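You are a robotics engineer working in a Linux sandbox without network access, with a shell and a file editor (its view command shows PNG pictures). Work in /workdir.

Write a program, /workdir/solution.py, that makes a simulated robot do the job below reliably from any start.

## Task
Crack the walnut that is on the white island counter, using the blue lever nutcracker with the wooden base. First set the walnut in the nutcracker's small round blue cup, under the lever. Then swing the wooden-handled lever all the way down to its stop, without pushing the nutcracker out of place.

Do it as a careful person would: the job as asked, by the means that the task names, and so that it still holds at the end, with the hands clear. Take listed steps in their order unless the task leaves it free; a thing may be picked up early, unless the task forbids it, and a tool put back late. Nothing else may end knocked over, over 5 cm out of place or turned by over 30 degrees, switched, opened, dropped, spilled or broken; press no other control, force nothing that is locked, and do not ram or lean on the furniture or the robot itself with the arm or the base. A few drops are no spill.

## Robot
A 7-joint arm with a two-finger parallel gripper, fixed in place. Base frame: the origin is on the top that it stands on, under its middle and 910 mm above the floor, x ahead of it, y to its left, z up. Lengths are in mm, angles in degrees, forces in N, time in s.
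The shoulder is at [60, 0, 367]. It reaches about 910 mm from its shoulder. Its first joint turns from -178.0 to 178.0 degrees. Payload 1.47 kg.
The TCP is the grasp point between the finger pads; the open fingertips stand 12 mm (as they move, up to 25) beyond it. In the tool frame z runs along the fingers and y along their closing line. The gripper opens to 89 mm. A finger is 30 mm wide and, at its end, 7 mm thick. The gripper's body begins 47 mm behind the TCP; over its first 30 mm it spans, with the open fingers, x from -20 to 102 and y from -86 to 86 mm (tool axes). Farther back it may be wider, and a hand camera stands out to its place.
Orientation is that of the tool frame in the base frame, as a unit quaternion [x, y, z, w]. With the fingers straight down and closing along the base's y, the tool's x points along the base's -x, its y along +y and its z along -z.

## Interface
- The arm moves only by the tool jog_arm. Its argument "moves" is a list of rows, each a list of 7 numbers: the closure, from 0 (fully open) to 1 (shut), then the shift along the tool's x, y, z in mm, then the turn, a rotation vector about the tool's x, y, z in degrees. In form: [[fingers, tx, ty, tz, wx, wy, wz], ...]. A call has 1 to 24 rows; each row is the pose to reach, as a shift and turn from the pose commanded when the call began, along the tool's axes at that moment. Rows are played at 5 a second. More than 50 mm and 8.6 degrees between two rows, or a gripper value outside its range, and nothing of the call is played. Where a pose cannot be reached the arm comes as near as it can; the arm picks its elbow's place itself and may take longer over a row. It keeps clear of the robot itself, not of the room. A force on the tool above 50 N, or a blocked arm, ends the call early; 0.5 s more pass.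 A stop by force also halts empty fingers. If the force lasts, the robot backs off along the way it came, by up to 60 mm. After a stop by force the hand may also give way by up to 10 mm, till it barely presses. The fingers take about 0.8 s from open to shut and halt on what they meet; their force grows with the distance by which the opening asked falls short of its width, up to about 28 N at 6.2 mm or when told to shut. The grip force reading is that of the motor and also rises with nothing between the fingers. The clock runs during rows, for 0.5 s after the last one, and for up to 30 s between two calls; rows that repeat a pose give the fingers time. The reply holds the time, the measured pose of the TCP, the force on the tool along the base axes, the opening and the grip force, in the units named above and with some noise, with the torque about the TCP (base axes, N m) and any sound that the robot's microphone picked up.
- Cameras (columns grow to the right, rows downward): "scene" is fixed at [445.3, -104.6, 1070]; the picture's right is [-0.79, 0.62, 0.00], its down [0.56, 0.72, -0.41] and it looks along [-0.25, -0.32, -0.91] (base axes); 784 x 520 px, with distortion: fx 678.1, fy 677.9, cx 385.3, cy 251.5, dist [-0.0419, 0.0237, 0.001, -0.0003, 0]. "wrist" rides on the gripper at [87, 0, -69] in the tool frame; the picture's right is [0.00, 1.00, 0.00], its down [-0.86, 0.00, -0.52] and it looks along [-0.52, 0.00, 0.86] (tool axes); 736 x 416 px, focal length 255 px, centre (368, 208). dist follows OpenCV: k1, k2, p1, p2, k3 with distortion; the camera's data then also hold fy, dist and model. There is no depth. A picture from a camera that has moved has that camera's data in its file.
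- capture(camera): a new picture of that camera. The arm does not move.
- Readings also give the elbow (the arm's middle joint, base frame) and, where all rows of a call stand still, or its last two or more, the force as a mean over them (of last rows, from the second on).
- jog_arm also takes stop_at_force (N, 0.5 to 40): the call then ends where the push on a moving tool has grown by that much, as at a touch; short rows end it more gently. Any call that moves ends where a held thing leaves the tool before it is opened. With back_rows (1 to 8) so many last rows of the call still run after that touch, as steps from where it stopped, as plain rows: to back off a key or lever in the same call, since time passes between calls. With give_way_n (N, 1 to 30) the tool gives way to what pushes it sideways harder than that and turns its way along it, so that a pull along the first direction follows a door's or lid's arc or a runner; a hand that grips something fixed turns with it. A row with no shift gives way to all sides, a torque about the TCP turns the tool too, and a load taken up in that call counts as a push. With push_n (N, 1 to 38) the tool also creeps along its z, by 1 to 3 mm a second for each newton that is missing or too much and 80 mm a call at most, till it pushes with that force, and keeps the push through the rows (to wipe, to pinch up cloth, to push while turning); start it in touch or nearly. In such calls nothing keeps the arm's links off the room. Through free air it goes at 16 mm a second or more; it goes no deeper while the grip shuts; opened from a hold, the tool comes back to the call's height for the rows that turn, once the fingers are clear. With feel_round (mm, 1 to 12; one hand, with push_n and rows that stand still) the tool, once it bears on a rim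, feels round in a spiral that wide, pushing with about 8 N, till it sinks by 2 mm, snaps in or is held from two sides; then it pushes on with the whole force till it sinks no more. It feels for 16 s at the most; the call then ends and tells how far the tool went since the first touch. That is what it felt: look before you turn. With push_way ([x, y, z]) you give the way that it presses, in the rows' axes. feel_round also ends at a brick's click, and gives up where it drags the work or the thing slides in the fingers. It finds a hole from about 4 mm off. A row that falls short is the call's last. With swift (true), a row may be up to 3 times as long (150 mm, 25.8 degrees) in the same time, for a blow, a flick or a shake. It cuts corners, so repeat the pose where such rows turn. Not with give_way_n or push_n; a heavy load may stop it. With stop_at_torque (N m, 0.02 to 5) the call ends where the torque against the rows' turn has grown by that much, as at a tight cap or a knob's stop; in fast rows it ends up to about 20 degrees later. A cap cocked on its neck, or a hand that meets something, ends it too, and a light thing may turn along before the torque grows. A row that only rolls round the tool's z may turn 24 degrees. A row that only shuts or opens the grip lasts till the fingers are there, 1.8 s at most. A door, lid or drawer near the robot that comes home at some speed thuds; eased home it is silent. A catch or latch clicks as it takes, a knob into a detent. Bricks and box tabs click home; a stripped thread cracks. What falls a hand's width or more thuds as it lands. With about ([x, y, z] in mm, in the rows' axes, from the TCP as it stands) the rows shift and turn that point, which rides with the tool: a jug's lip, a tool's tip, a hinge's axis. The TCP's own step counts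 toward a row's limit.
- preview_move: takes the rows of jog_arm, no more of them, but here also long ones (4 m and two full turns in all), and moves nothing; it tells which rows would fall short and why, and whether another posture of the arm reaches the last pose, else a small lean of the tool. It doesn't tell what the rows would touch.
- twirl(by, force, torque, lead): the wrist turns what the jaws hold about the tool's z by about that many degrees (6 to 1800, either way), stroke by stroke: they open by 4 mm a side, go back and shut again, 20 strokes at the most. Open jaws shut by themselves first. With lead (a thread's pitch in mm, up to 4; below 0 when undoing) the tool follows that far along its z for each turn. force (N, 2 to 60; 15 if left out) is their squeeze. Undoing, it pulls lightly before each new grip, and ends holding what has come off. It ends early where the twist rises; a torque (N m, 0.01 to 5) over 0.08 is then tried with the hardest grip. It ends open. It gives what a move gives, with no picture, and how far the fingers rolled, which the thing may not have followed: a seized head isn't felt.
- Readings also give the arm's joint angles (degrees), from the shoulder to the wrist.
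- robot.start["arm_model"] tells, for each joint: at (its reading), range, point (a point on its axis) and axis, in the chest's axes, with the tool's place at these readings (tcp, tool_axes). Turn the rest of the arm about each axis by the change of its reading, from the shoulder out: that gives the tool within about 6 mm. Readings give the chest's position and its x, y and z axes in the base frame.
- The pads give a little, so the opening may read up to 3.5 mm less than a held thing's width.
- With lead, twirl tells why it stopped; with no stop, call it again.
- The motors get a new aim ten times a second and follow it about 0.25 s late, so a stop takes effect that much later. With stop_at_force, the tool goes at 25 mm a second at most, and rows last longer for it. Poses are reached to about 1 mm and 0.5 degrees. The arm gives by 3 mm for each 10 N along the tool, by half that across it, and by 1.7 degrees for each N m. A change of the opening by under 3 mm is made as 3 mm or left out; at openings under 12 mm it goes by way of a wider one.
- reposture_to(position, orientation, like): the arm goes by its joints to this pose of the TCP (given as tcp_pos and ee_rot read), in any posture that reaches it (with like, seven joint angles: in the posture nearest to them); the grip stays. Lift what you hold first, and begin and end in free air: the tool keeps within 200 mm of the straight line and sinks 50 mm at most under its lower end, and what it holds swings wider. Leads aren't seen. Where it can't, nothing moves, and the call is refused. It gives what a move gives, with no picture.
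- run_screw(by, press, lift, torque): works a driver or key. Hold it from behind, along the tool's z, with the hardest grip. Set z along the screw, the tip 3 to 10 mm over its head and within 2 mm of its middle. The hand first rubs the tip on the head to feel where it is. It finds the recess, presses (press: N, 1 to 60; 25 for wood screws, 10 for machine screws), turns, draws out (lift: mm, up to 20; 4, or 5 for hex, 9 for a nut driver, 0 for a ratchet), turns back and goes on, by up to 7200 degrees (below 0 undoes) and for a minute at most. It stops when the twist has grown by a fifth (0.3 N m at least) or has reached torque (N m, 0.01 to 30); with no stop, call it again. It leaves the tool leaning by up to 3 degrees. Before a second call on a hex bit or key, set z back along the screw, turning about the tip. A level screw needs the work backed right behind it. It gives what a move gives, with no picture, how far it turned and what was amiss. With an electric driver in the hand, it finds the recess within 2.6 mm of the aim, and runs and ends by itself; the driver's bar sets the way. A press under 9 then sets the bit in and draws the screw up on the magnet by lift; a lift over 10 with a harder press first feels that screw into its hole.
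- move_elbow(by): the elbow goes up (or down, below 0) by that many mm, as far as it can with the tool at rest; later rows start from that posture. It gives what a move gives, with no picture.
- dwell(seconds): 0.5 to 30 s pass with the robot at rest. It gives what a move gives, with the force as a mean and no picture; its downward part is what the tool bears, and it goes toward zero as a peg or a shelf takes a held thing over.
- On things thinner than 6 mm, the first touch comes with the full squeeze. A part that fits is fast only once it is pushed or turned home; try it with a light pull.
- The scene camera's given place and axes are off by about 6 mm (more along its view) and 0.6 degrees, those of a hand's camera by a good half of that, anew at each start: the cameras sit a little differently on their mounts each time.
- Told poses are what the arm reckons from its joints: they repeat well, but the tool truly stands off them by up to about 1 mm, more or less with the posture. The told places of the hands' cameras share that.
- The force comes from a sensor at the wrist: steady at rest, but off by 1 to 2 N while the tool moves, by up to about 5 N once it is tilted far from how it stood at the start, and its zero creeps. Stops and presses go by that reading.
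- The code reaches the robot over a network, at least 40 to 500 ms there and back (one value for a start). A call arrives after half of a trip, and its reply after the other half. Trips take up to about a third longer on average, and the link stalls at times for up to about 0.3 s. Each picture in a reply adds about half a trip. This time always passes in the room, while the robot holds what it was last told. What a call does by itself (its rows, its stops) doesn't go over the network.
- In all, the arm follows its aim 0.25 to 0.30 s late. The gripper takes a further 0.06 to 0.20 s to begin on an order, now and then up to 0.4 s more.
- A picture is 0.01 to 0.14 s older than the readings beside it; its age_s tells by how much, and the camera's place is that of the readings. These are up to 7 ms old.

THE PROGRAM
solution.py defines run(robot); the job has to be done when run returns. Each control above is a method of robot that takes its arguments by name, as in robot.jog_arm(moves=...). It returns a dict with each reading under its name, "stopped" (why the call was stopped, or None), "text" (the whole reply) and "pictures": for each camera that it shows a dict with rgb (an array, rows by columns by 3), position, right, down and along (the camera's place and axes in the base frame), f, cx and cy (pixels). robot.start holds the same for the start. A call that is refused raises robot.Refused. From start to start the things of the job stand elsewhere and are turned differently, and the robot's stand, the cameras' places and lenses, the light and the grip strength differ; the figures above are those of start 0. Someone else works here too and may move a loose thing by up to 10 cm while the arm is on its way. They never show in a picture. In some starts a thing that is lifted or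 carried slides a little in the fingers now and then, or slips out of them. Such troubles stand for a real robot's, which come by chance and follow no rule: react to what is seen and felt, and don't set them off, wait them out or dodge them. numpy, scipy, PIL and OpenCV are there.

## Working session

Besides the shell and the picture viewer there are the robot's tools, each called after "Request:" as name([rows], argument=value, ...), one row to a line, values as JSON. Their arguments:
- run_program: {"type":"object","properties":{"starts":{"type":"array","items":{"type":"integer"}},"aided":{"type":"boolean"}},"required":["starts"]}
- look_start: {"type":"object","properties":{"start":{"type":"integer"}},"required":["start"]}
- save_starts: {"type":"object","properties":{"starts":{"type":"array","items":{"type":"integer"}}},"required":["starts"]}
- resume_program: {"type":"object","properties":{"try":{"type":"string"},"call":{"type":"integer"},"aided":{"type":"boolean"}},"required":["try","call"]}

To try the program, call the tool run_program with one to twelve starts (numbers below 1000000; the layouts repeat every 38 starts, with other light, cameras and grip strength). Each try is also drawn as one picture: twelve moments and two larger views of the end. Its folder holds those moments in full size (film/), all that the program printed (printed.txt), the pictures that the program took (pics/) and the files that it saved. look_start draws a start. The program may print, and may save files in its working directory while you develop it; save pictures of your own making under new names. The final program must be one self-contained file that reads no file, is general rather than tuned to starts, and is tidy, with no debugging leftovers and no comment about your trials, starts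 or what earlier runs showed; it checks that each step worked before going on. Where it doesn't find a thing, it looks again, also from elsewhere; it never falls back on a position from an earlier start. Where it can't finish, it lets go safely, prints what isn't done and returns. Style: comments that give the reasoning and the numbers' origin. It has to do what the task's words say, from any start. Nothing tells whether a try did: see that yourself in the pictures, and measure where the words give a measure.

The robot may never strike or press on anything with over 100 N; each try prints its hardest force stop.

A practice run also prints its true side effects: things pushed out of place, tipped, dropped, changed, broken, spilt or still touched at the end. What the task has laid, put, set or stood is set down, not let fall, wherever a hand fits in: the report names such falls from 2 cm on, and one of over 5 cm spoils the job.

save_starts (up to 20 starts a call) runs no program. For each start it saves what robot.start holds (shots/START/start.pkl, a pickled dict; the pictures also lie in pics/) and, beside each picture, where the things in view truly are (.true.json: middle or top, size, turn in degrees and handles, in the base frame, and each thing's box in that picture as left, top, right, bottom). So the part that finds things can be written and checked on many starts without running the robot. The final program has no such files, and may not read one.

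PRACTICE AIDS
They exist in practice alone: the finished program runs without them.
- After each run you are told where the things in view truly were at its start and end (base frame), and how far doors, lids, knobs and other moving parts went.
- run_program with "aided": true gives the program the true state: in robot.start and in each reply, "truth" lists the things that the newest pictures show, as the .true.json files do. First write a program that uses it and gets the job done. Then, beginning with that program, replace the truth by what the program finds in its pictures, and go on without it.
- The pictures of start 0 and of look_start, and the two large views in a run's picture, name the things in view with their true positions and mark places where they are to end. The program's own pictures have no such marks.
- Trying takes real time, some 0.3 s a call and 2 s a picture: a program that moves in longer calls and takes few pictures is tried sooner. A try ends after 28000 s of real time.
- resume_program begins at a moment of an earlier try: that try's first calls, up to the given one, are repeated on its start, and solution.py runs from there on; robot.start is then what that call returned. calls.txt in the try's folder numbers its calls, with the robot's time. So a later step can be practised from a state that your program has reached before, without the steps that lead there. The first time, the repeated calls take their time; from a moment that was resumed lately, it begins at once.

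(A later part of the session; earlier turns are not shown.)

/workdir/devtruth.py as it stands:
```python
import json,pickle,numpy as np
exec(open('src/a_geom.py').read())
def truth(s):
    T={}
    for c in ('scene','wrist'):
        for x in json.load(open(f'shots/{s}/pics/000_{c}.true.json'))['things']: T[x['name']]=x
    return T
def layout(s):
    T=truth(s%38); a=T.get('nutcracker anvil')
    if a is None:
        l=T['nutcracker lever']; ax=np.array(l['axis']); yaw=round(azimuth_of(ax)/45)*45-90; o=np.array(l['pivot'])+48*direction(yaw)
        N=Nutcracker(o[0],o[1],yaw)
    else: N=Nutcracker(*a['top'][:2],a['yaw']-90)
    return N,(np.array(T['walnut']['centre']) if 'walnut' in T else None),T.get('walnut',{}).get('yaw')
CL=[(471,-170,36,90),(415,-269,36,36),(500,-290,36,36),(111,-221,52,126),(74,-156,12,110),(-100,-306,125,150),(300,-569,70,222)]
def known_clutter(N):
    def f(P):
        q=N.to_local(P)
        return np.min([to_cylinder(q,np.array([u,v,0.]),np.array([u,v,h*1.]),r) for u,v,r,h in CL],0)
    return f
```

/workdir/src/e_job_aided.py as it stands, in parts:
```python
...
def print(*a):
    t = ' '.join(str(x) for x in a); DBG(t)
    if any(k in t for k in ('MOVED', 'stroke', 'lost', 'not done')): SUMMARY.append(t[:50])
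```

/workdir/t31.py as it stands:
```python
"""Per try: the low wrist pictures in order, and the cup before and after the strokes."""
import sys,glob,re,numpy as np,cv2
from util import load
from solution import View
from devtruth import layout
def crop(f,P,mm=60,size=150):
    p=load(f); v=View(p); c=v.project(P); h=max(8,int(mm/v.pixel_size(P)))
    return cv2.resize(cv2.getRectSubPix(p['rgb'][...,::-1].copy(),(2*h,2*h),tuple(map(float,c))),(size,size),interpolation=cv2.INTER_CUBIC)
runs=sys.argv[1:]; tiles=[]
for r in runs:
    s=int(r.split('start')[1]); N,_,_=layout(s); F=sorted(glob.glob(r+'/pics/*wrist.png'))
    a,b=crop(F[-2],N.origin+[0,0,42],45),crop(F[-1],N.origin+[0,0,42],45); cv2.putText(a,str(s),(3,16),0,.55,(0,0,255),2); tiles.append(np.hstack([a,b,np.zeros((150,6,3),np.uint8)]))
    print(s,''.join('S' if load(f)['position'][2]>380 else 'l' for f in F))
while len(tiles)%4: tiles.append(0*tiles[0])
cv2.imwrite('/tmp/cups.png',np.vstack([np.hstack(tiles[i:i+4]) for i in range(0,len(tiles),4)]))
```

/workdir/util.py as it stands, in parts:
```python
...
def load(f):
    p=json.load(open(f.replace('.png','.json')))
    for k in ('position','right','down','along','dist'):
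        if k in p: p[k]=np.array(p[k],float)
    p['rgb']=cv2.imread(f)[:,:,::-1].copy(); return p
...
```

Request:
run_program(starts=[300,301,302,303,304,305,306,307,308,309,310,311])

```text
start 300: the program ran to its end; ended at 159 s after 76 calls; force stops 0; side effects: none; picture: runs/047_start300/film.png
truly, at the start (base frame, mm): walnut middle [61.0, -191.0, 15.0], turned 111.0 degrees; nutcracker anvil top [445.0, -403.0, 32.0], turned -135.0 degrees; nutcracker lever middle [406.0, -364.0, 204.0], turned to -0.0 degrees (shut 0.0, open 55.0)
truly, at the end (base frame, mm): nutcracker anvil top [445.0, -403.0, 32.0], turned -135.0 degrees; nutcracker lever middle [406.0, -364.0, 204.0], turned to -0.0 degrees (shut 0.0, open 55.0); nutcracker middle [398.0, -355.0, 51.0], turned -135.0 degrees; batter jug middle [518.0, -188.0, 63.0], turned -105.0 degrees
truly, parts that move: nutcracker lever turns from 0 (shut) to 55 (open) degrees: -0 at the start, -0 to 55 on the way, -0 at the end; waffle iron lid turns from 0 (shut) to 102 (open) degrees: -0 at the start, -0 to -0 on the way, -0 at the end; citrus press lever turns from 0 (shut) to 55 (open) degrees: -0 at the start, -0 to -0 on the way, -0 at the end; cookie mold drawer slides from 0 (shut) to 316 (open) mm: 0 at the start, 0 to 0 on the way, 0 at the end; napkin drawer slides from 0 (shut) to 316 (open) mm: 0 at the start, 0 to 0 on the way, 0 at the end; ramekin drawer slides from 0 (shut) to 316 (open) mm: 0 at the start, 0 to 0 on the way, 0 at the end; waffle iron switch turns from 0 (shut) to 44 (open) degrees: -0 at the start, -0 to -0 on the way, -0 at the end
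The walnut is cracked: the lever has been down to its stop.

start 301: the program ran to its end; ended at 161 s after 84 calls; force stops 0; side effects: none; picture: runs/047_start301/film.png
truly, at the start (base frame, mm): walnut middle [180.0, -193.0, 15.0], turned -1.0 degrees; nutcracker anvil top [481.0, -438.0, 32.0], turned -135.0 degrees; nutcracker lever middle [442.0, -399.0, 204.0], turned to -0.0 degrees (shut 0.0, open 55.0)
truly, at the end (base frame, mm): nutcracker anvil top [481.0, -438.0, 32.0], turned -135.0 degrees; nutcracker lever middle [442.0, -399.0, 204.0], turned to -0.0 degrees (shut 0.0, open 55.0); nutcracker middle [433.0, -391.0, 51.0], turned -135.0 degrees; batter jug middle [554.0, -224.0, 63.0], turned -105.0 degrees
truly, parts that move: nutcracker lever turns from 0 (shut) to 55 (open) degrees: -0 at the start, -0 to 55 on the way, -0 at the end; citrus press lever turns from 0 (shut) to 55 (open) degrees: -0 at the start, -0 to -0 on the way, -0 at the end; cookie mold drawer slides from 0 (shut) to 316 (open) mm: 0 at the start, 0 to 0 on the way, 0 at the end; napkin drawer slides from 0 (shut) to 316 (open) mm: 0 at the start, 0 to 0 on the way, 0 at the end; waffle iron switch turns from 0 (shut) to 44 (open) degrees: -0 at the start, -0 to -0 on the way, -0 at the end; waffle iron lid turns from 0 (shut) to 102 (open) degrees: -0 at the start, -0 to -0 on the way, -0 at the end
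The walnut is cracked: the lever has been down to its stop.

start 302: the program ran to its end; ended at 240 s after 120 calls; force stops 0; side effects: none; picture: runs/047_start302/film.png
truly, at the start (base frame, mm): walnut middle [229.0, -378.0, 15.0], turned 153.0 degrees; nutcracker anvil top [446.0, -403.0, 32.0], turned -135.0 degrees; nutcracker lever middle [406.0, -364.0, 204.0], turned to -0.0 degrees (shut 0.0, open 55.0); batter jug middle [518.0, -188.0, 63.0], turned -105.0 degrees
truly, at the end (base frame, mm): nutcracker anvil top [446.0, -403.0, 32.0], turned -135.0 degrees; nutcracker lever middle [406.0, -364.0, 204.0], turned to -0.0 degrees (shut 0.0, open 55.0); nutcracker middle [398.0, -355.0, 51.0], turned -135.0 degrees; batter jug middle [518.0, -188.0, 63.0], turned -105.0 degrees
truly, parts that move: nutcracker lever turns from 0 (shut) to 55 (open) degrees: -0 at the start, -0 to 55 on the way, -0 at the end; waffle iron lid turns from 0 (shut) to 102 (open) degrees: -0 at the start, -0 to -0 on the way, -0 at the end; citrus press lever turns from 0 (shut) to 55 (open) degrees: -0 at the start, -0 to -0 on the way, -0 at the end; napkin drawer slides from 0 (shut) to 316 (open) mm: 0 at the start, 0 to 0 on the way, 0 at the end; waffle iron switch turns from 0 (shut) to 44 (open) degrees: -0 at the start, -0 to -0 on the way, -0 at the end
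The walnut is cracked: the lever has been down to its stop.

start 303: the program ran to its end; ended at 147 s after 76 calls; force stops 0; side effects: none; picture: runs/047_start303/film.png
truly, at the start (base frame, mm): walnut middle [180.0, -323.0, 15.0], turned 133.0 degrees; nutcracker anvil top [446.0, -403.0, 32.0], turned -135.0 degrees; nutcracker lever middle [406.0, -364.0, 204.0], turned to -0.0 degrees (shut 0.0, open 55.0)
truly, at the end (base frame, mm): nutcracker anvil top [446.0, -403.0, 32.0], turned -135.0 degrees; nutcracker lever middle [406.0, -364.0, 204.0], turned to -0.0 degrees (shut 0.0, open 55.0); nutcracker middle [398.0, -355.0, 51.0], turned -135.0 degrees; batter jug middle [518.0, -188.0, 63.0], turned -105.0 degrees
truly, parts that move: nutcracker lever turns from 0 (shut) to 55 (open) degrees: -0 at the start, -0 to 55 on the way, -0 at the end; waffle iron lid turns from 0 (shut) to 102 (open) degrees: -0 at the start, -0 to -0 on the way, -0 at the end; citrus press lever turns from 0 (shut) to 55 (open) degrees: -0 at the start, -0 to -0 on the way, -0 at the end; napkin drawer slides from 0 (shut) to 316 (open) mm: 0 at the start, 0 to 0 on the way, 0 at the end; cookie mold drawer slides from 0 (shut) to 316 (open) mm: 0 at the start, 0 to 0 on the way, 0 at the end; waffle iron switch turns from 0 (shut) to 44 (open) degrees: -0 at the start, -0 to -0 on the way, -0 at the end
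The walnut is cracked: the lever has been down to its stop.

start 304: the program ran to its end; ended at 150 s after 76 calls; force stops 0; side effects: none; picture: runs/047_start304/film.png
truly, at the start (base frame, mm): walnut middle [141.0, -199.0, 15.0], turned -3.0 degrees; nutcracker anvil top [446.0, -403.0, 32.0], turned -135.0 degrees; nutcracker lever middle [406.0, -364.0, 204.0], turned to -0.0 degrees (shut 0.0, open 55.0); citrus press lever middle [193.0, 293.0, 339.0], turned to -0.0 degrees (shut 0.0, open 55.0)
truly, at the end (base frame, mm): nutcracker anvil top [446.0, -403.0, 32.0], turned -135.0 degrees; nutcracker lever middle [406.0, -364.0, 204.0], turned to -0.0 degrees (shut 0.0, open 55.0); nutcracker middle [398.0, -355.0, 51.0], turned -135.0 degrees; batter jug middle [518.0, -188.0, 63.0], turned -105.0 degrees
truly, parts that move: nutcracker lever turns from 0 (shut) to 55 (open) degrees: -0 at the start, -0 to 55 on the way, -0 at the end; citrus press lever turns from 0 (shut) to 55 (open) degrees: -0 at the start, -0 to -0 on the way, -0 at the end; waffle iron lid turns from 0 (shut) to 102 (open) degrees: -0 at the start, -0 to -0 on the way, -0 at the end; cookie mold drawer slides from 0 (shut) to 316 (open) mm: 0 at the start, 0 to 0 on the way, 0 at the end; napkin drawer slides from 0 (shut) to 316 (open) mm: 0 at the start, 0 to 0 on the way, 0 at the end; ramekin drawer slides from 0 (shut) to 316 (open) mm: 0 at the start, 0 to 0 on the way, 0 at the end; waffle iron switch turns from 0 (shut) to 44 (open) degrees: -0 at the start, -0 to -0 on the way, -0 at the end
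The walnut is cracked: the lever has been down to its stop.

start 305: the program ran to its end; ended at 145 s after 76 calls; force stops 0; side effects: none; picture: runs/047_start305/film.png
truly, at the start (base frame, mm): walnut middle [212.0, -308.0, 15.0], turned 178.0 degrees; nutcracker anvil top [446.0, -403.0, 32.0], turned -135.0 degrees; nutcracker lever middle [406.0, -364.0, 204.0], turned to -0.0 degrees (shut 0.0, open 55.0); batter jug middle [518.0, -188.0, 63.0], turned -105.0 degrees; nutcracker middle [398.0, -355.0, 51.0], turned -135.0 degrees
truly, at the end (base frame, mm): nutcracker anvil top [446.0, -403.0, 32.0], turned -135.0 degrees; nutcracker lever middle [406.0, -364.0, 204.0], turned to -0.0 degrees (shut 0.0, open 55.0); nutcracker middle [398.0, -355.0, 51.0], turned -135.0 degrees; batter jug middle [518.0, -188.0, 63.0], turned -105.0 degrees
truly, parts that move: nutcracker lever turns from 0 (shut) to 55 (open) degrees: -0 at the start, -0 to 55 on the way, -0 at the end; waffle iron lid turns from 0 (shut) to 102 (open) degrees: -0 at the start, -0 to -0 on the way, -0 at the end; citrus press lever turns from 0 (shut) to 55 (open) degrees: -0 at the start, -0 to -0 on the way, -0 at the end; napkin drawer slides from 0 (shut) to 316 (open) mm: 0 at the start, 0 to 0 on the way, 0 at the end; cookie mold drawer slides from 0 (shut) to 316 (open) mm: 0 at the start, 0 to 0 on the way, 0 at the end; waffle iron switch turns from 0 (shut) to 44 (open) degrees: -0 at the start, -0 to -0 on the way, -0 at the end
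The walnut is cracked: the lever has been down to its stop.

start 306: the program ran to its end; ended at 149 s after 76 calls; force stops 0; side effects: none; picture: runs/047_start306/film.png
truly, at the start (base frame, mm): walnut middle [120.0, -211.0, 15.0], turned -93.0 degrees; nutcracker anvil top [446.0, -403.0, 32.0], turned -135.0 degrees; nutcracker lever middle [406.0, -364.0, 204.0], turned to -0.0 degrees (shut 0.0, open 55.0); nutcracker middle [398.0, -355.0, 51.0], turned -135.0 degrees
truly, at the end (base frame, mm): nutcracker anvil top [446.0, -403.0, 32.0], turned -135.0 degrees; nutcracker lever middle [406.0, -364.0, 204.0], turned to -0.0 degrees (shut 0.0, open 55.0); nutcracker middle [398.0, -355.0, 51.0], turned -135.0 degrees; batter jug middle [518.0, -188.0, 63.0], turned -105.0 degrees
truly, parts that move: nutcracker lever turns from 0 (shut) to 55 (open) degrees: -0 at the start, -0 to 55 on the way, -0 at the end; waffle iron lid turns from 0 (shut) to 102 (open) degrees: -0 at the start, -0 to -0 on the way, -0 at the end; citrus press lever turns from 0 (shut) to 55 (open) degrees: -0 at the start, -0 to -0 on the way, -0 at the end; cookie mold drawer slides from 0 (shut) to 316 (open) mm: 0 at the start, 0 to 0 on the way, 0 at the end; napkin drawer slides from 0 (shut) to 316 (open) mm: 0 at the start, 0 to 0 on the way, 0 at the end; ramekin drawer slides from 0 (shut) to 316 (open) mm: 0 at the start, 0 to 0 on the way, 0 at the end; waffle iron switch turns from 0 (shut) to 44 (open) degrees: -0 at the start, -0 to -0 on the way, -0 at the end
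The walnut is cracked: the lever has been down to its stop.

start 307: the program ran to its end; ended at 168 s after 84 calls; force stops 0; side effects: none; picture: runs/047_start307/film.png
truly, at the start (base frame, mm): walnut middle [93.0, -196.0, 15.0], turned -85.0 degrees; nutcracker anvil top [446.0, -403.0, 32.0], turned -135.0 degrees; nutcracker lever middle [406.0, -364.0, 204.0], turned to -0.0 degrees (shut 0.0, open 55.0)
truly, at the end (base frame, mm): nutcracker anvil top [446.0, -403.0, 32.0], turned -135.0 degrees; nutcracker lever middle [406.0, -364.0, 204.0], turned to -0.0 degrees (shut 0.0, open 55.0); nutcracker middle [398.0, -355.0, 51.0], turned -135.0 degrees; batter jug middle [518.0, -188.0, 63.0], turned -105.0 degrees
truly, parts that move: nutcracker lever turns from 0 (shut) to 55 (open) degrees: -0 at the start, -0 to 55 on the way, -0 at the end; waffle iron lid turns from 0 (shut) to 102 (open) degrees: -0 at the start, -0 to -0 on the way, -0 at the end; citrus press lever turns from 0 (shut) to 55 (open) degrees: -0 at the start, -0 to -0 on the way, -0 at the end; cookie mold drawer slides from 0 (shut) to 316 (open) mm: 0 at the start, 0 to 0 on the way, 0 at the end; napkin drawer slides from 0 (shut) to 316 (open) mm: 0 at the start, 0 to 0 on the way, 0 at the end; ramekin drawer slides from 0 (shut) to 316 (open) mm: 0 at the start, 0 to 0 on the way, 0 at the end; waffle iron switch turns from 0 (shut) to 44 (open) degrees: -0 at the start, -0 to -0 on the way, -0 at the end
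The walnut is cracked: the lever has been down to its stop.

start 308: the program ran to its end; ended at 219 s after 111 calls; force stops 0; side effects: none; picture: runs/047_start308/film.png
truly, at the start (base frame, mm): walnut middle [77.0, -159.0, 15.0], turned -134.0 degrees; nutcracker anvil top [30.0, -600.0, 32.0], turned 180.0 degrees; nutcracker lever middle [30.0, -544.0, 204.0], turned to -0.0 degrees (shut 0.0, open 55.0)
truly, at the end (base frame, mm): nutcracker anvil top [30.0, -600.0, 32.0], turned 180.0 degrees; nutcracker lever middle [30.0, -544.0, 204.0], turned to -0.0 degrees (shut 0.0, open 55.0); nutcracker middle [30.0, -533.0, 51.0], turned 180.0 degrees; batter jug middle [233.0, -500.0, 63.0], turned -150.0 degrees
truly, parts that move: nutcracker lever turns from 0 (shut) to 55 (open) degrees: -0 at the start, -0 to 55 on the way, -0 at the end; citrus press lever turns from 0 (shut) to 55 (open) degrees: -0 at the start, -0 to -0 on the way, -0 at the end; cookie mold drawer slides from 0 (shut) to 316 (open) mm: 0 at the start, 0 to 0 on the way, 0 at the end; napkin drawer slides from 0 (shut) to 316 (open) mm: 0 at the start, 0 to 0 on the way, 0 at the end; waffle iron switch turns from 0 (shut) to 44 (open) degrees: -0 at the start, -0 to -0 on the way, -0 at the end; waffle iron lid turns from 0 (shut) to 102 (open) degrees: -0 at the start, -0 to -0 on the way, -0 at the end
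The walnut is cracked: the lever has been down to its stop.

start 309: the program ran to its end; ended at 175 s after 76 calls; force stops 0; side effects: none; picture: runs/047_start309/film.png
truly, at the start (base frame, mm): walnut middle [248.0, -212.0, 15.0], turned 33.0 degrees; nutcracker anvil top [446.0, -403.0, 32.0], turned -135.0 degrees; nutcracker lever middle [406.0, -364.0, 204.0], turned to -0.0 degrees (shut 0.0, open 55.0); canister lid middle [636.0, 212.0, 202.0], turned -45.0 degrees
truly, at the end (base frame, mm): nutcracker anvil top [446.0, -403.0, 32.0], turned -135.0 degrees; nutcracker lever middle [406.0, -364.0, 204.0], turned to -0.0 degrees (shut 0.0, open 55.0); nutcracker middle [398.0, -355.0, 51.0], turned -135.0 degrees; batter jug middle [518.0, -188.0, 63.0], turned -105.0 degrees
truly, parts that move: nutcracker lever turns from 0 (shut) to 55 (open) degrees: -0 at the start, -0 to 55 on the way, -0 at the end; citrus press lever turns from 0 (shut) to 55 (open) degrees: -0 at the start, -0 to -0 on the way, -0 at the end; waffle iron lid turns from 0 (shut) to 102 (open) degrees: -0 at the start, -0 to -0 on the way, -0 at the end; napkin drawer slides from 0 (shut) to 316 (open) mm: 0 at the start, 0 to 0 on the way, 0 at the end; cookie mold drawer slides from 0 (shut) to 316 (open) mm: 0 at the start, 0 to 0 on the way, 0 at the end; waffle iron switch turns from 0 (shut) to 44 (open) degrees: -0 at the start, -0 to -0 on the way, -0 at the end
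The walnut is cracked: the lever has been down to its stop.

start 310: the program ran to its end; ended at 148 s after 76 calls; force stops 0; side effects: none; picture: runs/047_start310/film.png
truly, at the start (base frame, mm): walnut middle [155.0, -276.0, 15.0], turned 43.0 degrees; nutcracker anvil top [481.0, -438.0, 32.0], turned -135.0 degrees; nutcracker lever middle [442.0, -399.0, 204.0], turned to -0.0 degrees (shut 0.0, open 55.0); citrus press lever middle [229.0, 257.0, 339.0], turned to -0.0 degrees (shut 0.0, open 55.0)
truly, at the end (base frame, mm): nutcracker anvil top [481.0, -438.0, 32.0], turned -135.0 degrees; nutcracker lever middle [442.0, -399.0, 204.0], turned to -0.0 degrees (shut 0.0, open 55.0); nutcracker middle [433.0, -391.0, 51.0], turned -135.0 degrees; batter jug middle [554.0, -224.0, 63.0], turned -105.0 degrees
truly, parts that move: nutcracker lever turns from 0 (shut) to 55 (open) degrees: -0 at the start, -0 to 55 on the way, -0 at the end; citrus press lever turns from 0 (shut) to 55 (open) degrees: -0 at the start, -0 to -0 on the way, -0 at the end; cookie mold drawer slides from 0 (shut) to 316 (open) mm: 0 at the start, 0 to 0 on the way, 0 at the end; napkin drawer slides from 0 (shut) to 316 (open) mm: 0 at the start, 0 to 0 on the way, 0 at the end; waffle iron switch turns from 0 (shut) to 44 (open) degrees: -0 at the start, -0 to -0 on the way, -0 at the end; waffle iron lid turns from 0 (shut) to 102 (open) degrees: -0 at the start, -0 to -0 on the way, -0 at the end
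The walnut is cracked: the lever has been down to its stop.

start 311: the program ran to its end; ended at 170 s after 76 calls; force stops 0; side effects: none; picture: runs/047_start311/film.png
truly, at the start (base frame, mm): walnut middle [163.0, -277.0, 15.0], turned -18.0 degrees; nutcracker anvil top [446.0, -403.0, 32.0], turned -135.0 degrees; nutcracker lever middle [406.0, -364.0, 204.0], turned to -0.0 degrees (shut 0.0, open 55.0)
truly, at the end (base frame, mm): nutcracker anvil top [446.0, -403.0, 32.0], turned -135.0 degrees; nutcracker lever middle [406.0, -364.0, 204.0], turned to -0.0 degrees (shut 0.0, open 55.0); nutcracker middle [398.0, -355.0, 51.0], turned -135.0 degrees; batter jug middle [518.0, -188.0, 63.0], turned -105.0 degrees
truly, parts that move: nutcracker lever turns from 0 (shut) to 55 (open) degrees: -0 at the start, -0 to 55 on the way, -0 at the end; waffle iron lid turns from 0 (shut) to 102 (open) degrees: -0 at the start, -0 to -0 on the way, -0 at the end; citrus press lever turns from 0 (shut) to 55 (open) degrees: -0 at the start, -0 to -0 on the way, -0 at the end; cookie mold drawer slides from 0 (shut) to 316 (open) mm: 0 at the start, 0 to 0 on the way, 0 at the end; napkin drawer slides from 0 (shut) to 316 (open) mm: 0 at the start, 0 to 0 on the way, 0 at the end; waffle iron switch turns from 0 (shut) to 44 (open) degrees: -0 at the start, -0 to -0 on the way, -0 at the end
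The walnut is cracked: the lever has been down to its stop.
```

```bash
cd /workdir && export OMP_NUM_THREADS=1 && python3 t31.py runs/047_* && ls runs/047_start302 && cut -c1-150 runs/047_start302/calls.txt | sed -n 23,80p | tr '\n' ';'; echo; cut -c1-150 runs/047_start308/calls.txt | sed -n 23,60p | tr '\n' ';'
```

```text
300 SSSSSSSSSSSlllllll
301 SSSSSSSSSSSllllllllSS
302 SSSSSSSSSSSlllllSSSSSSSSSlllllll
303 SSSSSSSSSSSlllllll
304 SSSSSSSSSSSlllllll
305 SSSSSSSSSSSlllllll
306 SSSSSSSSSSSlllllll
307 SSSSSSSSSSSllllllllll
308 SSSSSSSSSSSlllSSSSSSSSSlllllSl
309 SSSSSSSSSSSlllllll
310 SSSSSSSSSSSlllllll
311 SSSSSSSSSSSlllllll
calls.txt
film
film.png
pics
printed.txt
solution.py
23 37.0 s reposture_to;24 48.2 s jog_arm;25 50.0 s jog_arm;26 50.9 s preview_move;27 56.6 s jog_arm;28 56.8 s capture;29 60.4 s jog_arm;30 60.6 s capture;31 62.4 s jog_arm;32 62.6 s capture;33 69.5 s jog_arm;34 69.9 s preview_move;35 71.3 s jog_arm;36 71.6 s capture;37 75.2 s jog_arm;38 75.4 s capture;39 77.7 s jog_arm;40 79.7 s jog_arm;41 81.3 s jog_arm;42 81.6 s preview_move;43 83.8 s jog_arm;44 84.1 s preview_move;45 87.4 s jog_arm;46 90.2 s jog_arm;47 91.9 s reposture_to;48 92.9 s jog_arm;49 93.8 s reposture_to;50 95.8 s reposture_to;51 96.1 s capture;52 98.1 s reposture_to;53 98.4 s capture;54 100.8 s reposture_to;55 101.0 s capture;56 102.8 s reposture_to;57 103.0 s capture;58 105.1 s reposture_to;59 105.4 s capture;60 110.4 s reposture_to;61 110.7 s capture;62 112.5 s reposture_to;63 112.8 s capture;64 114.6 s reposture_to;65 114.9 s capture;66 117.0 s reposture_to;67 117.3 s capture;68 122.3 s reposture_to;69 132.5 s jog_arm;70 134.2 s jog_arm;71 135.0 s preview_move;72 140.5 s jog_arm;73 140.8 s capture;74 144.3 s jog_arm;75 144.5 s capture;76 146.9 s jog_arm;77 148.8 s jog_arm;78 150.4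 s jog_arm;79 150.8 s preview_move;80 153.7 s jog_arm;
23 32.5 s reposture_to;24 41.6 s jog_arm;25 43.3 s jog_arm;26 46.2 s preview_move;27 51.7 s jog_arm;28 54.3 s jog_arm;29 54.5 s capture;30 58.1 s jog_arm;31 58.2 s capture;32 59.9 s jog_arm;33 60.1 s capture;34 60.7 s preview_move;35 65.4 s jog_arm;36 68.1 s jog_arm;37 69.3 s reposture_to;38 70.2 s jog_arm;39 71.1 s reposture_to;40 73.2 s reposture_to;41 73.3 s capture;42 75.2 s reposture_to;43 75.3 s capture;44 76.9 s reposture_to;45 77.1 s capture;46 79.6 s reposture_to;47 79.7 s capture;48 81.3 s reposture_to;49 81.5 s capture;50 86.0 s reposture_to;51 86.2 s capture;52 87.9 s reposture_to;53 88.1 s capture;54 90.2 s reposture_to;55 90.4 s capture;56 92.8 s reposture_to;57 93.0 s capture;58 97.2 s reposture_to;59 107.3 s jog_arm;60 109.0 s jog_arm;
```

View /tmp/cups.png

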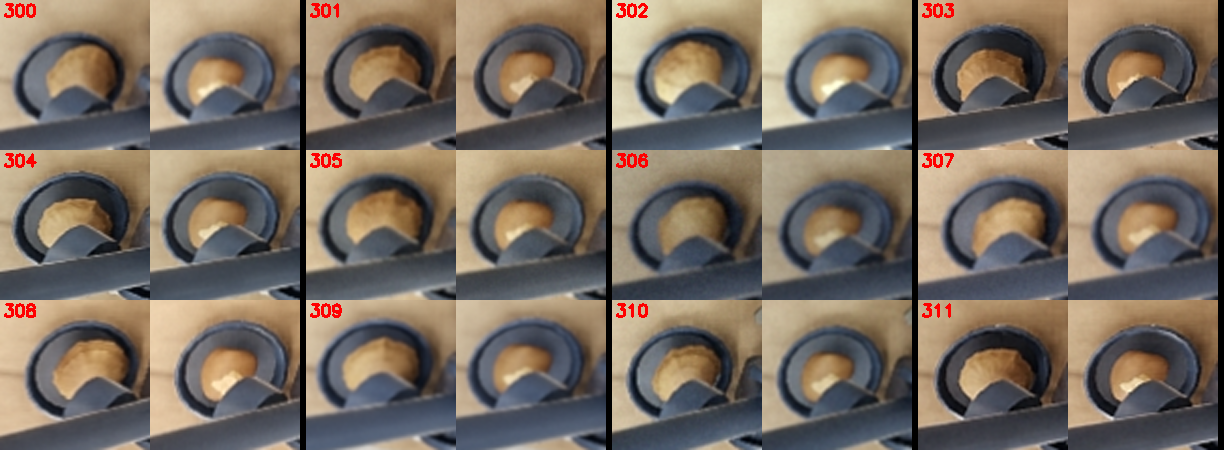

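View /workdir/runs/047_start302/film.png

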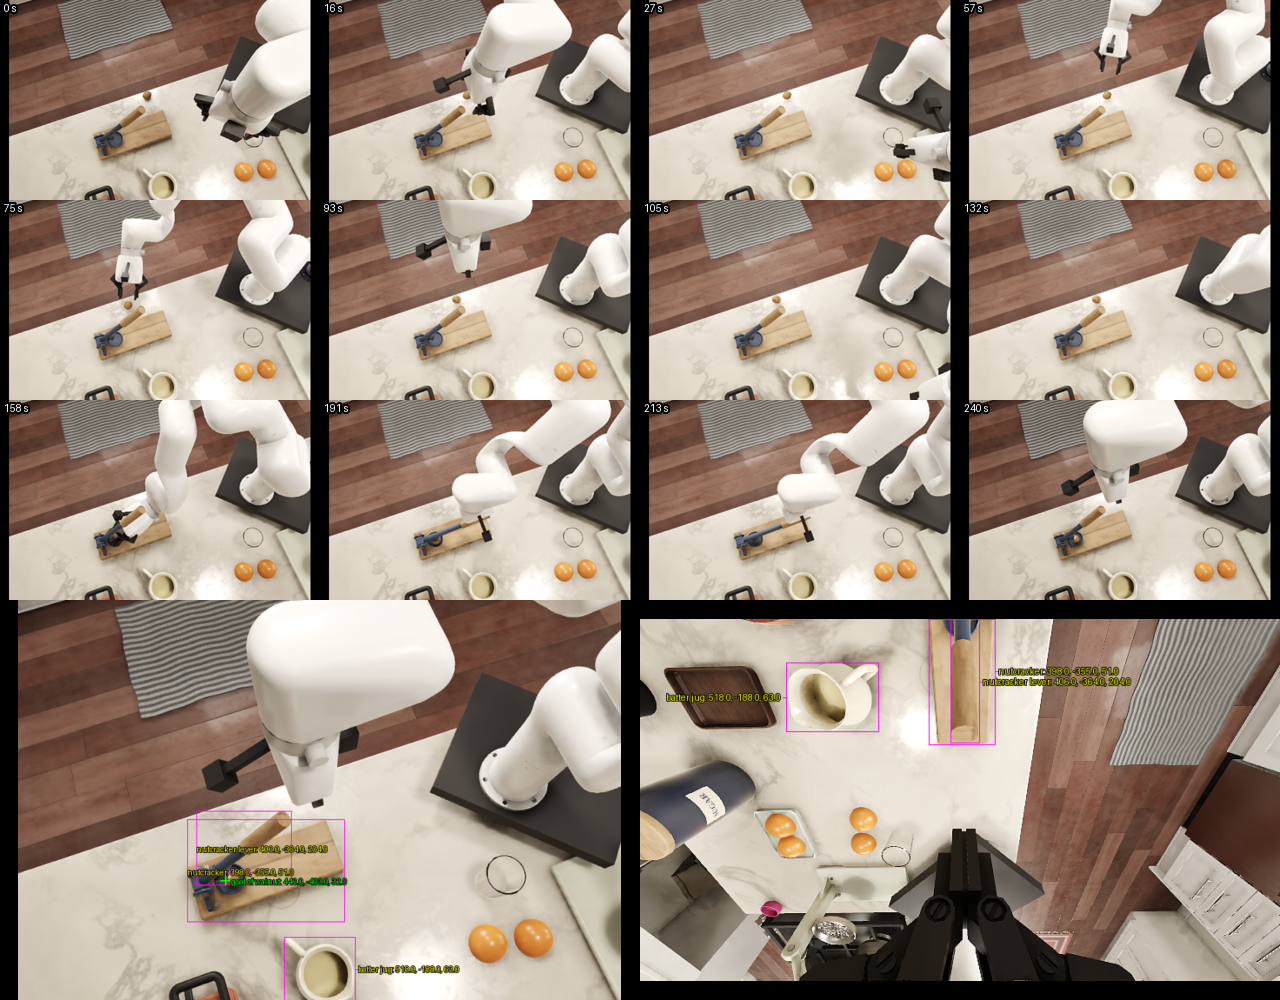

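Request:
run_program(starts=[312,313,314,315,316,317,318,319,320,321,322,323])

```text
start 312: the program ran to its end; ended at 165 s after 84 calls; force stops 0; side effects: none; picture: runs/048_start312/film.png
truly, at the start (base frame, mm): walnut middle [143.0, -298.0, 15.0], turned -54.0 degrees; nutcracker anvil top [446.0, -403.0, 32.0], turned -135.0 degrees; nutcracker lever middle [406.0, -364.0, 204.0], turned to -0.0 degrees (shut 0.0, open 55.0); nutcracker middle [398.0, -355.0, 51.0], turned -135.0 degrees
truly, at the end (base frame, mm): nutcracker anvil top [446.0, -403.0, 32.0], turned -135.0 degrees; nutcracker lever middle [406.0, -364.0, 204.0], turned to -0.0 degrees (shut 0.0, open 55.0); nutcracker middle [398.0, -355.0, 51.0], turned -135.0 degrees; batter jug middle [518.0, -188.0, 63.0], turned -105.0 degrees
truly, parts that move: nutcracker lever turns from 0 (shut) to 55 (open) degrees: -0 at the start, -0 to 55 on the way, -0 at the end; waffle iron lid turns from 0 (shut) to 102 (open) degrees: -0 at the start, -0 to -0 on the way, -0 at the end; citrus press lever turns from 0 (shut) to 55 (open) degrees: -0 at the start, -0 to -0 on the way, -0 at the end; cookie mold drawer slides from 0 (shut) to 316 (open) mm: 0 at the start, 0 to 0 on the way, 0 at the end; napkin drawer slides from 0 (shut) to 316 (open) mm: 0 at the start, 0 to 0 on the way, 0 at the end; waffle iron switch turns from 0 (shut) to 44 (open) degrees: -0 at the start, -0 to -0 on the way, -0 at the end
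The walnut is cracked: the lever has been down to its stop.

start 313: the program ran to its end; ended at 163 s after 76 calls; force stops 0; side effects: none; picture: runs/048_start313/film.png
truly, at the start (base frame, mm): walnut middle [240.0, -293.0, 15.0], turned -163.0 degrees; nutcracker anvil top [481.0, -438.0, 32.0], turned -135.0 degrees; nutcracker lever middle [442.0, -399.0, 204.0], turned to -0.0 degrees (shut 0.0, open 55.0)
truly, at the end (base frame, mm): nutcracker anvil top [481.0, -438.0, 32.0], turned -135.0 degrees; nutcracker lever middle [442.0, -399.0, 204.0], turned to -0.0 degrees (shut 0.0, open 55.0); nutcracker middle [433.0, -391.0, 51.0], turned -135.0 degrees; batter jug middle [554.0, -224.0, 63.0], turned -105.0 degrees
truly, parts that move: nutcracker lever turns from 0 (shut) to 55 (open) degrees: -0 at the start, -0 to 55 on the way, -0 at the end; citrus press lever turns from 0 (shut) to 55 (open) degrees: -0 at the start, -0 to -0 on the way, -0 at the end; napkin drawer slides from 0 (shut) to 316 (open) mm: 0 at the start, 0 to 0 on the way, 0 at the end; cookie mold drawer slides from 0 (shut) to 316 (open) mm: 0 at the start, 0 to 0 on the way, 0 at the end; waffle iron switch turns from 0 (shut) to 44 (open) degrees: -0 at the start, -0 to -0 on the way, -0 at the end; waffle iron lid turns from 0 (shut) to 102 (open) degrees: -0 at the start, -0 to -0 on the way, -0 at the end
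The walnut is cracked: the lever has been down to its stop.

start 314: the program ran to its end; ended at 264 s after 136 calls; force stops 0; side effects: none; picture: runs/048_start314/film.png
truly, at the start (base frame, mm): walnut middle [175.0, -4.0, 15.0], turned -100.0 degrees; nutcracker anvil top [445.0, -403.0, 32.0], turned -135.0 degrees; nutcracker lever middle [406.0, -364.0, 204.0], turned to -0.0 degrees (shut 0.0, open 55.0); canister lid middle [636.0, 212.0, 202.0], turned -45.0 degrees; orange half middle [343.0, 81.0, 18.0], turned -45.0 degrees; small tumbler middle [233.0, 49.0, 45.0], turned -45.0 degrees
truly, at the end (base frame, mm): nutcracker anvil top [446.0, -403.0, 32.0], turned -135.0 degrees; nutcracker lever middle [406.0, -364.0, 204.0], turned to -0.0 degrees (shut 0.0, open 55.0); nutcracker middle [398.0, -355.0, 51.0], turned -135.0 degrees; batter jug middle [518.0, -188.0, 63.0], turned -105.0 degrees
truly, parts that move: nutcracker lever turns from 0 (shut) to 55 (open) degrees: -0 at the start, -0 to 55 on the way, -0 at the end; citrus press lever turns from 0 (shut) to 55 (open) degrees: -0 at the start, -0 to -0 on the way, -0 at the end; waffle iron lid turns from 0 (shut) to 102 (open) degrees: -0 at the start, -0 to -0 on the way, -0 at the end; cookie mold drawer slides from 0 (shut) to 316 (open) mm: 0 at the start, 0 to 0 on the way, 0 at the end; napkin drawer slides from 0 (shut) to 316 (open) mm: 0 at the start, 0 to 0 on the way, 0 at the end; waffle iron switch turns from 0 (shut) to 44 (open) degrees: -0 at the start, -0 to -0 on the way, -0 at the end
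The walnut is cracked: the lever has been down to its stop.

start 315: the program ran to its end; ended at 152 s after 76 calls; force stops 0; side effects: none; picture: runs/048_start315/film.png
truly, at the start (base frame, mm): walnut middle [228.0, -69.0, 15.0], turned -117.0 degrees; nutcracker anvil top [445.0, -403.0, 32.0], turned -135.0 degrees; nutcracker lever middle [406.0, -364.0, 204.0], turned to -0.0 degrees (shut 0.0, open 55.0)
truly, at the end (base frame, mm): nutcracker anvil top [446.0, -403.0, 32.0], turned -135.0 degrees; nutcracker lever middle [406.0, -364.0, 204.0], turned to -0.0 degrees (shut 0.0, open 55.0); nutcracker middle [398.0, -355.0, 51.0], turned -135.0 degrees; batter jug middle [518.0, -188.0, 63.0], turned -105.0 degrees
truly, parts that move: nutcracker lever turns from 0 (shut) to 55 (open) degrees: -0 at the start, -0 to 55 on the way, -0 at the end; waffle iron lid turns from 0 (shut) to 102 (open) degrees: -0 at the start, -0 to -0 on the way, -0 at the end; citrus press lever turns from 0 (shut) to 55 (open) degrees: -0 at the start, -0 to -0 on the way, -0 at the end; napkin drawer slides from 0 (shut) to 316 (open) mm: 0 at the start, 0 to 0 on the way, 0 at the end; cookie mold drawer slides from 0 (shut) to 316 (open) mm: 0 at the start, 0 to 0 on the way, 0 at the end; waffle iron switch turns from 0 (shut) to 44 (open) degrees: -0 at the start, -0 to -0 on the way, -0 at the end
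The walnut is cracked: the lever has been down to its stop.

start 316: the program ran to its end; ended at 306 s after 145 calls; force stops 0; side effects: none; picture: runs/048_start316/film.png
truly, at the start (base frame, mm): walnut middle [168.0, -10.0, 15.0], turned -34.0 degrees; nutcracker anvil top [446.0, -403.0, 32.0], turned -135.0 degrees; nutcracker lever middle [406.0, -364.0, 204.0], turned to -0.0 degrees (shut 0.0, open 55.0)
truly, at the end (base frame, mm): nutcracker anvil top [446.0, -403.0, 32.0], turned -135.0 degrees; nutcracker lever middle [406.0, -364.0, 204.0], turned to -0.0 degrees (shut 0.0, open 55.0); nutcracker middle [398.0, -355.0, 51.0], turned -135.0 degrees; batter jug middle [518.0, -188.0, 63.0], turned -105.0 degrees
truly, parts that move: nutcracker lever turns from 0 (shut) to 55 (open) degrees: -0 at the start, -0 to 55 on the way, -0 at the end; waffle iron lid turns from 0 (shut) to 102 (open) degrees: -0 at the start, -0 to -0 on the way, -0 at the end; citrus press lever turns from 0 (shut) to 55 (open) degrees: -0 at the start, -0 to -0 on the way, -0 at the end; cookie mold drawer slides from 0 (shut) to 316 (open) mm: 0 at the start, 0 to 0 on the way, 0 at the end; napkin drawer slides from 0 (shut) to 316 (open) mm: 0 at the start, 0 to 0 on the way, 0 at the end; ramekin drawer slides from 0 (shut) to 316 (open) mm: 0 at the start, 0 to 0 on the way, 0 at the end; waffle iron switch turns from 0 (shut) to 44 (open) degrees: -0 at the start, -0 to -0 on the way, -0 at the end
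The walnut is cracked: the lever has been down to its stop.

start 317: the program ran to its end; ended at 163 s after 76 calls; force stops 0; side effects: none; picture: runs/048_start317/film.png
truly, at the start (base frame, mm): walnut middle [337.0, -171.0, 15.0], turned 178.0 degrees; nutcracker anvil top [481.0, -438.0, 32.0], turned -135.0 degrees; nutcracker lever middle [442.0, -399.0, 204.0], turned to -0.0 degrees (shut 0.0, open 55.0); citrus press lever middle [229.0, 257.0, 339.0], turned to -0.0 degrees (shut 0.0, open 55.0)
truly, at the end (base frame, mm): nutcracker anvil top [481.0, -438.0, 32.0], turned -135.0 degrees; nutcracker lever middle [442.0, -399.0, 204.0], turned to -0.0 degrees (shut 0.0, open 55.0); nutcracker middle [433.0, -391.0, 51.0], turned -135.0 degrees; batter jug middle [554.0, -224.0, 63.0], turned -105.0 degrees
truly, parts that move: nutcracker lever turns from 0 (shut) to 55 (open) degrees: -0 at the start, -0 to 55 on the way, -0 at the end; citrus press lever turns from 0 (shut) to 55 (open) degrees: -0 at the start, -0 to -0 on the way, -0 at the end; napkin drawer slides from 0 (shut) to 316 (open) mm: 0 at the start, 0 to 0 on the way, 0 at the end; cookie mold drawer slides from 0 (shut) to 316 (open) mm: 0 at the start, 0 to 0 on the way, 0 at the end; waffle iron switch turns from 0 (shut) to 44 (open) degrees: -0 at the start, -0 to -0 on the way, -0 at the end; waffle iron lid turns from 0 (shut) to 102 (open) degrees: -0 at the start, -0 to -0 on the way, -0 at the end
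The walnut is cracked: the lever has been down to its stop.

start 318: the program ran to its end; ended at 145 s after 76 calls; force stops 0; side effects: none; picture: runs/048_start318/film.png
truly, at the start (base frame, mm): walnut middle [86.0, -158.0, 15.0], turned 41.0 degrees; nutcracker anvil top [30.0, -600.0, 32.0], turned -180.0 degrees; nutcracker lever middle [30.0, -544.0, 204.0], turned to -0.0 degrees (shut 0.0, open 55.0); batter jug middle [233.0, -500.0, 63.0], turned -150.0 degrees
truly, at the end (base frame, mm): nutcracker anvil top [30.0, -600.0, 32.0], turned -180.0 degrees; nutcracker lever middle [30.0, -544.0, 204.0], turned to -0.0 degrees (shut 0.0, open 55.0); nutcracker middle [30.0, -533.0, 51.0], turned -180.0 degrees; batter jug middle [233.0, -500.0, 63.0], turned -150.0 degrees
truly, parts that move: nutcracker lever turns from 0 (shut) to 55 (open) degrees: -0 at the start, -0 to 55 on the way, -0 at the end; citrus press lever turns from 0 (shut) to 55 (open) degrees: -0 at the start, -0 to -0 on the way, -0 at the end; cookie mold drawer slides from 0 (shut) to 316 (open) mm: 0 at the start, 0 to 0 on the way, 0 at the end; napkin drawer slides from 0 (shut) to 316 (open) mm: 0 at the start, 0 to 0 on the way, 0 at the end; ramekin drawer slides from 0 (shut) to 316 (open) mm: 0 at the start, 0 to 0 on the way, 0 at the end; waffle iron switch turns from 0 (shut) to 44 (open) degrees: -0 at the start, -0 to -0 on the way, -0 at the end; waffle iron lid turns from 0 (shut) to 102 (open) degrees: -0 at the start, -0 to -0 on the way, -0 at the end
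The walnut is cracked: the lever has been down to its stop.

start 319: the program ran to its end; ended at 158 s after 83 calls; force stops 0; side effects: none; picture: runs/048_start319/film.png
truly, at the start (base frame, mm): walnut middle [236.0, -377.0, 15.0], turned 66.0 degrees; nutcracker anvil top [446.0, -403.0, 32.0], turned -135.0 degrees; nutcracker lever middle [406.0, -364.0, 204.0], turned to -0.0 degrees (shut 0.0, open 55.0); citrus press lever middle [193.0, 293.0, 339.0], turned to -0.0 degrees (shut 0.0, open 55.0); canister lid middle [636.0, 212.0, 202.0], turned -45.0 degrees
truly, at the end (base frame, mm): nutcracker anvil top [446.0, -403.0, 32.0], turned -135.0 degrees; nutcracker lever middle [406.0, -364.0, 204.0], turned to -0.0 degrees (shut 0.0, open 55.0); nutcracker middle [398.0, -355.0, 51.0], turned -135.0 degrees; batter jug middle [518.0, -188.0, 63.0], turned -105.0 degrees
truly, parts that move: nutcracker lever turns from 0 (shut) to 55 (open) degrees: -0 at the start, -0 to 55 on the way, -0 at the end; citrus press lever turns from 0 (shut) to 55 (open) degrees: -0 at the start, -0 to -0 on the way, -0 at the end; waffle iron lid turns from 0 (shut) to 102 (open) degrees: -0 at the start, -0 to -0 on the way, -0 at the end; napkin drawer slides from 0 (shut) to 316 (open) mm: 0 at the start, 0 to 0 on the way, 0 at the end; waffle iron switch turns from 0 (shut) to 44 (open) degrees: -0 at the start, -0 to -0 on the way, -0 at the end
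The walnut is cracked: the lever has been down to its stop.

start 320: the program ran to its end; ended at 260 s after 124 calls; force stops 0; side effects: none; picture: runs/048_start320/film.png
truly, at the start (base frame, mm): walnut middle [160.0, -21.0, 15.0], turned -79.0 degrees; nutcracker anvil top [446.0, -403.0, 32.0], turned -135.0 degrees; nutcracker lever middle [406.0, -364.0, 204.0], turned to -0.0 degrees (shut 0.0, open 55.0); canister lid middle [636.0, 212.0, 202.0], turned -45.0 degrees
truly, at the end (base frame, mm): nutcracker anvil top [446.0, -403.0, 32.0], turned -135.0 degrees; nutcracker lever middle [406.0, -364.0, 204.0], turned to -0.0 degrees (shut 0.0, open 55.0); nutcracker middle [398.0, -355.0, 51.0], turned -135.0 degrees; batter jug middle [518.0, -188.0, 63.0], turned -105.0 degrees
truly, parts that move: nutcracker lever turns from 0 (shut) to 55 (open) degrees: -0 at the start, -0 to 55 on the way, -0 at the end; citrus press lever turns from 0 (shut) to 55 (open) degrees: -0 at the start, -0 to -0 on the way, -0 at the end; waffle iron lid turns from 0 (shut) to 102 (open) degrees: -0 at the start, -0 to -0 on the way, -0 at the end; napkin drawer slides from 0 (shut) to 316 (open) mm: 0 at the start, 0 to 0 on the way, 0 at the end; cookie mold drawer slides from 0 (shut) to 316 (open) mm: 0 at the start, 0 to 0 on the way, 0 at the end; waffle iron switch turns from 0 (shut) to 44 (open) degrees: -0 at the start, -0 to -0 on the way, -0 at the end
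The walnut is cracked: the lever has been down to its stop.

start 321: the program ran to its end; ended at 180 s after 76 calls; force stops 0; side effects: none; picture: runs/048_start321/film.png
truly, at the start (base frame, mm): walnut middle [258.0, -125.0, 15.0], turned -164.0 degrees; nutcracker anvil top [446.0, -403.0, 32.0], turned -135.0 degrees; nutcracker lever middle [406.0, -364.0, 204.0], turned to -0.0 degrees (shut 0.0, open 55.0)
truly, at the end (base frame, mm): nutcracker anvil top [446.0, -403.0, 32.0], turned -135.0 degrees; nutcracker lever middle [406.0, -364.0, 204.0], turned to -0.0 degrees (shut 0.0, open 55.0); nutcracker middle [398.0, -355.0, 51.0], turned -135.0 degrees; batter jug middle [518.0, -188.0, 63.0], turned -105.0 degrees
truly, parts that move: nutcracker lever turns from 0 (shut) to 55 (open) degrees: -0 at the start, -0 to 55 on the way, -0 at the end; waffle iron lid turns from 0 (shut) to 102 (open) degrees: -0 at the start, -0 to -0 on the way, -0 at the end; citrus press lever turns from 0 (shut) to 55 (open) degrees: -0 at the start, -0 to -0 on the way, -0 at the end; napkin drawer slides from 0 (shut) to 316 (open) mm: 0 at the start, 0 to 0 on the way, 0 at the end; cookie mold drawer slides from 0 (shut) to 316 (open) mm: 0 at the start, 0 to 0 on the way, 0 at the end; waffle iron switch turns from 0 (shut) to 44 (open) degrees: -0 at the start, -0 to -0 on the way, -0 at the end
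The walnut is cracked: the lever has been down to its stop.

start 322: the program ran to its end; ended at 174 s after 85 calls; force stops 0; side effects: none; picture: runs/048_start322/film.png
truly, at the start (base frame, mm): walnut middle [187.0, -110.0, 15.0], turned -24.0 degrees; nutcracker anvil top [446.0, -403.0, 32.0], turned -135.0 degrees; nutcracker lever middle [406.0, -364.0, 204.0], turned to -0.0 degrees (shut 0.0, open 55.0); citrus press lever middle [193.0, 293.0, 339.0], turned to -0.0 degrees (shut 0.0, open 55.0); canister lid middle [636.0, 212.0, 202.0], turned -45.0 degrees
truly, at the end (base frame, mm): nutcracker anvil top [446.0, -403.0, 32.0], turned -135.0 degrees; nutcracker lever middle [406.0, -364.0, 204.0], turned to -0.0 degrees (shut 0.0, open 55.0); nutcracker middle [398.0, -355.0, 51.0], turned -135.0 degrees; batter jug middle [518.0, -188.0, 63.0], turned -105.0 degrees
truly, parts that move: nutcracker lever turns from 0 (shut) to 55 (open) degrees: -0 at the start, -0 to 55 on the way, -0 at the end; citrus press lever turns from 0 (shut) to 55 (open) degrees: -0 at the start, -0 to -0 on the way, -0 at the end; waffle iron lid turns from 0 (shut) to 102 (open) degrees: -0 at the start, -0 to -0 on the way, -0 at the end; cookie mold drawer slides from 0 (shut) to 316 (open) mm: 0 at the start, 0 to 0 on the way, 0 at the end; napkin drawer slides from 0 (shut) to 316 (open) mm: 0 at the start, 0 to 0 on the way, 0 at the end; waffle iron switch turns from 0 (shut) to 44 (open) degrees: -0 at the start, -0 to -0 on the way, -0 at the end
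The walnut is cracked: the lever has been down to its stop.

start 323: the program ran to its end; ended at 150 s after 76 calls; force stops 0; side effects: none; picture: runs/048_start323/film.png
truly, at the start (base frame, mm): walnut middle [313.0, -183.0, 15.0], turned -35.0 degrees; nutcracker anvil top [481.0, -438.0, 32.0], turned -135.0 degrees; nutcracker lever middle [442.0, -399.0, 204.0], turned to -0.0 degrees (shut 0.0, open 55.0)
truly, at the end (base frame, mm): nutcracker anvil top [481.0, -438.0, 32.0], turned -135.0 degrees; nutcracker lever middle [442.0, -399.0, 204.0], turned to -0.0 degrees (shut 0.0, open 55.0); nutcracker middle [433.0, -391.0, 51.0], turned -135.0 degrees; batter jug middle [554.0, -224.0, 63.0], turned -105.0 degrees
truly, parts that move: nutcracker lever turns from 0 (shut) to 55 (open) degrees: -0 at the start, -0 to 55 on the way, -0 at the end; citrus press lever turns from 0 (shut) to 55 (open) degrees: -0 at the start, -0 to -0 on the way, -0 at the end; napkin drawer slides from 0 (shut) to 316 (open) mm: 0 at the start, 0 to 0 on the way, 0 at the end; cookie mold drawer slides from 0 (shut) to 316 (open) mm: 0 at the start, 0 to 0 on the way, 0 at the end; waffle iron switch turns from 0 (shut) to 44 (open) degrees: -0 at the start, -0 to -0 on the way, -0 at the end; waffle iron lid turns from 0 (shut) to 102 (open) degrees: -0 at the start, -0 to -0 on the way, -0 at the end
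The walnut is cracked: the lever has been down to its stop.
```

```bash
cd /workdir && export OMP_NUM_THREADS=1 && python3 t31.py runs/048_* && cat > t50.py <<'E'
import sys,glob,re,numpy as np
from util import load
for r in sys.argv[1:]:
    calls=[l.split() for l in open(r+'/calls.txt') if l[0].isdigit()]
    P={int(f.split('/')[-1][:3]):load(f)['position'] for f in sorted(glob.glob(r+'/pics/*wrist.png'))}
    print(r); print(' '.join(f"{c[0]}{ {'jog_arm':'j','preview_move':'p','capture':'C','reposture_to':'r'}.get(c[3],'?')}" for c in calls[22:]))
E
python3 t50.py runs/048_start314 runs/048_start316 runs/048_start320 runs/048_start322; head -3 runs/048_start314/calls.txt
```

```text
312 SSSSSSSSSSSllllllllll
313 SSSSSSSSSSSlllllSS
314 SSSSSSSSSSSlllllSSSSSSSSSlllllll
315 SSSSSSSSSSSlllllll
316 SSSSSSSSSSSlllllSSSSSSSSSlllllll
317 SSSSSSSSSSSlllllSS
318 SSSSSSSSSSSlllllSS
319 SSSSSSSSSSSllllllllll
320 SSSSSSSSSSSlllllSSSSSSSSSlllllll
321 SSSSSSSSSSSlllllll
322 SSSSSSSSSSSllllllllll
323 SSSSSSSSSSSlllllSS
runs/048_start314
23r 24j 25j 26p 27p 28p 29p 30p 31j 32j 33C 34j 35C 36j 37C 38j 39p 40j 41C 42j 43C 44j 45j 46j 47p 48p 49p 50p 51p 52j 53j 54j 55j 56p 57j 58j 59j 60r 61j 62r 63r 64C 65r 66C 67r 68C 69r 70C 71r 72C 73r 74C 75r 76C 77r 78C 79r 80C 81r 82j 83j 84p 85j 86j 87C 88j 89C 90j 91j 92j 93p 94j 95j 96C 97j 98j 99C 100j 101j 102j 103j 104j 105j 106C 107j 108p 109j 110j 111j 112C 113j 114j 115j 116j 117j 118j 119j 120j 121j 122j 123j 124j 125j 126j 127j 128j 129j 130j 131C 132p 133j 134j 135j 136r
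runs/048_start316
23r 24j 25j 26p 27j 28j 29C 30j 31C 32j 33j 34C 35j 36p 37j 38j 39j 40r 41j 42j 43p 44j 45j 46C 47j 48C 49j 50j 51j 52p 53p 54p 55p 56p 57p 58p 59p 60p 61p 62j 63j 64j 65j 66p 67j 68j 69j 70r 71j 72r 73r 74C 75r 76C 77r 78C 79r 80C 81r 82C 83r 84C 85r 86C 87r 88C 89r 90C 91r 92j 93j 94p 95j 96j 97C 98j 99C 100j 101j 102j 103p 104j 105j 106C 107j 108j 109C 110j 111j 112j 113j 114j 115j 116C 117j 118p 119j 120j 121C 122j 123j 124j 125j 126j 127j 128j 129j 130j 131j 132j 133j 134j 135j 136j 137j 138j 139j 140C 141p 142j 143j 144j 145r
runs/048_start320
23r 24j 25j 26p 27j 28j 29C 30j 31C 32j 33C 34j 35p 36j 37C 38j 39C 40j 41j 42j 43p 44p 45p 46j 47p 48j 49j 50r 51j 52r 53r 54C 55r 56C 57r 58C 59r 60C 61r 62C 63r 64C 65r 66C 67r 68C 69r 70C 71r 72j 73j 74p 75j 76j 77C 78j 79C 80j 81j 82j 83p 84j 85C 86j 87j 88C 89j 90j 91j 92j 93j 94j 95C 96j 97p 98j 99j 100C 101j 102j 103j 104j 105j 106j 107j 108j 109j 110j 111j 112j 113j 114j 115j 116j 117j 118j 119C 120p 121j 122j 123j 124r
runs/048_start322
23r 24j 25j 26p 27j 28j 29C 30j 31C 32j 33C 34j 35p 36j 37C 38j 39C 40j 41j 42j 43p 44j 45C 46j 47j 48C 49j 50j 51j 52j 53j 54j 55C 56j 57p 58j 59j 60j 61C 62j 63j 64j 65j 66j 67j 68j 69j 70j 71j 72j 73j 74j 75j 76j 77j 78j 79j 80C 81p 82j 83j 84j 85r
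1 5.0 s jog_arm
2 6.8 s reposture_to
3 8.1 s reposture_to
```

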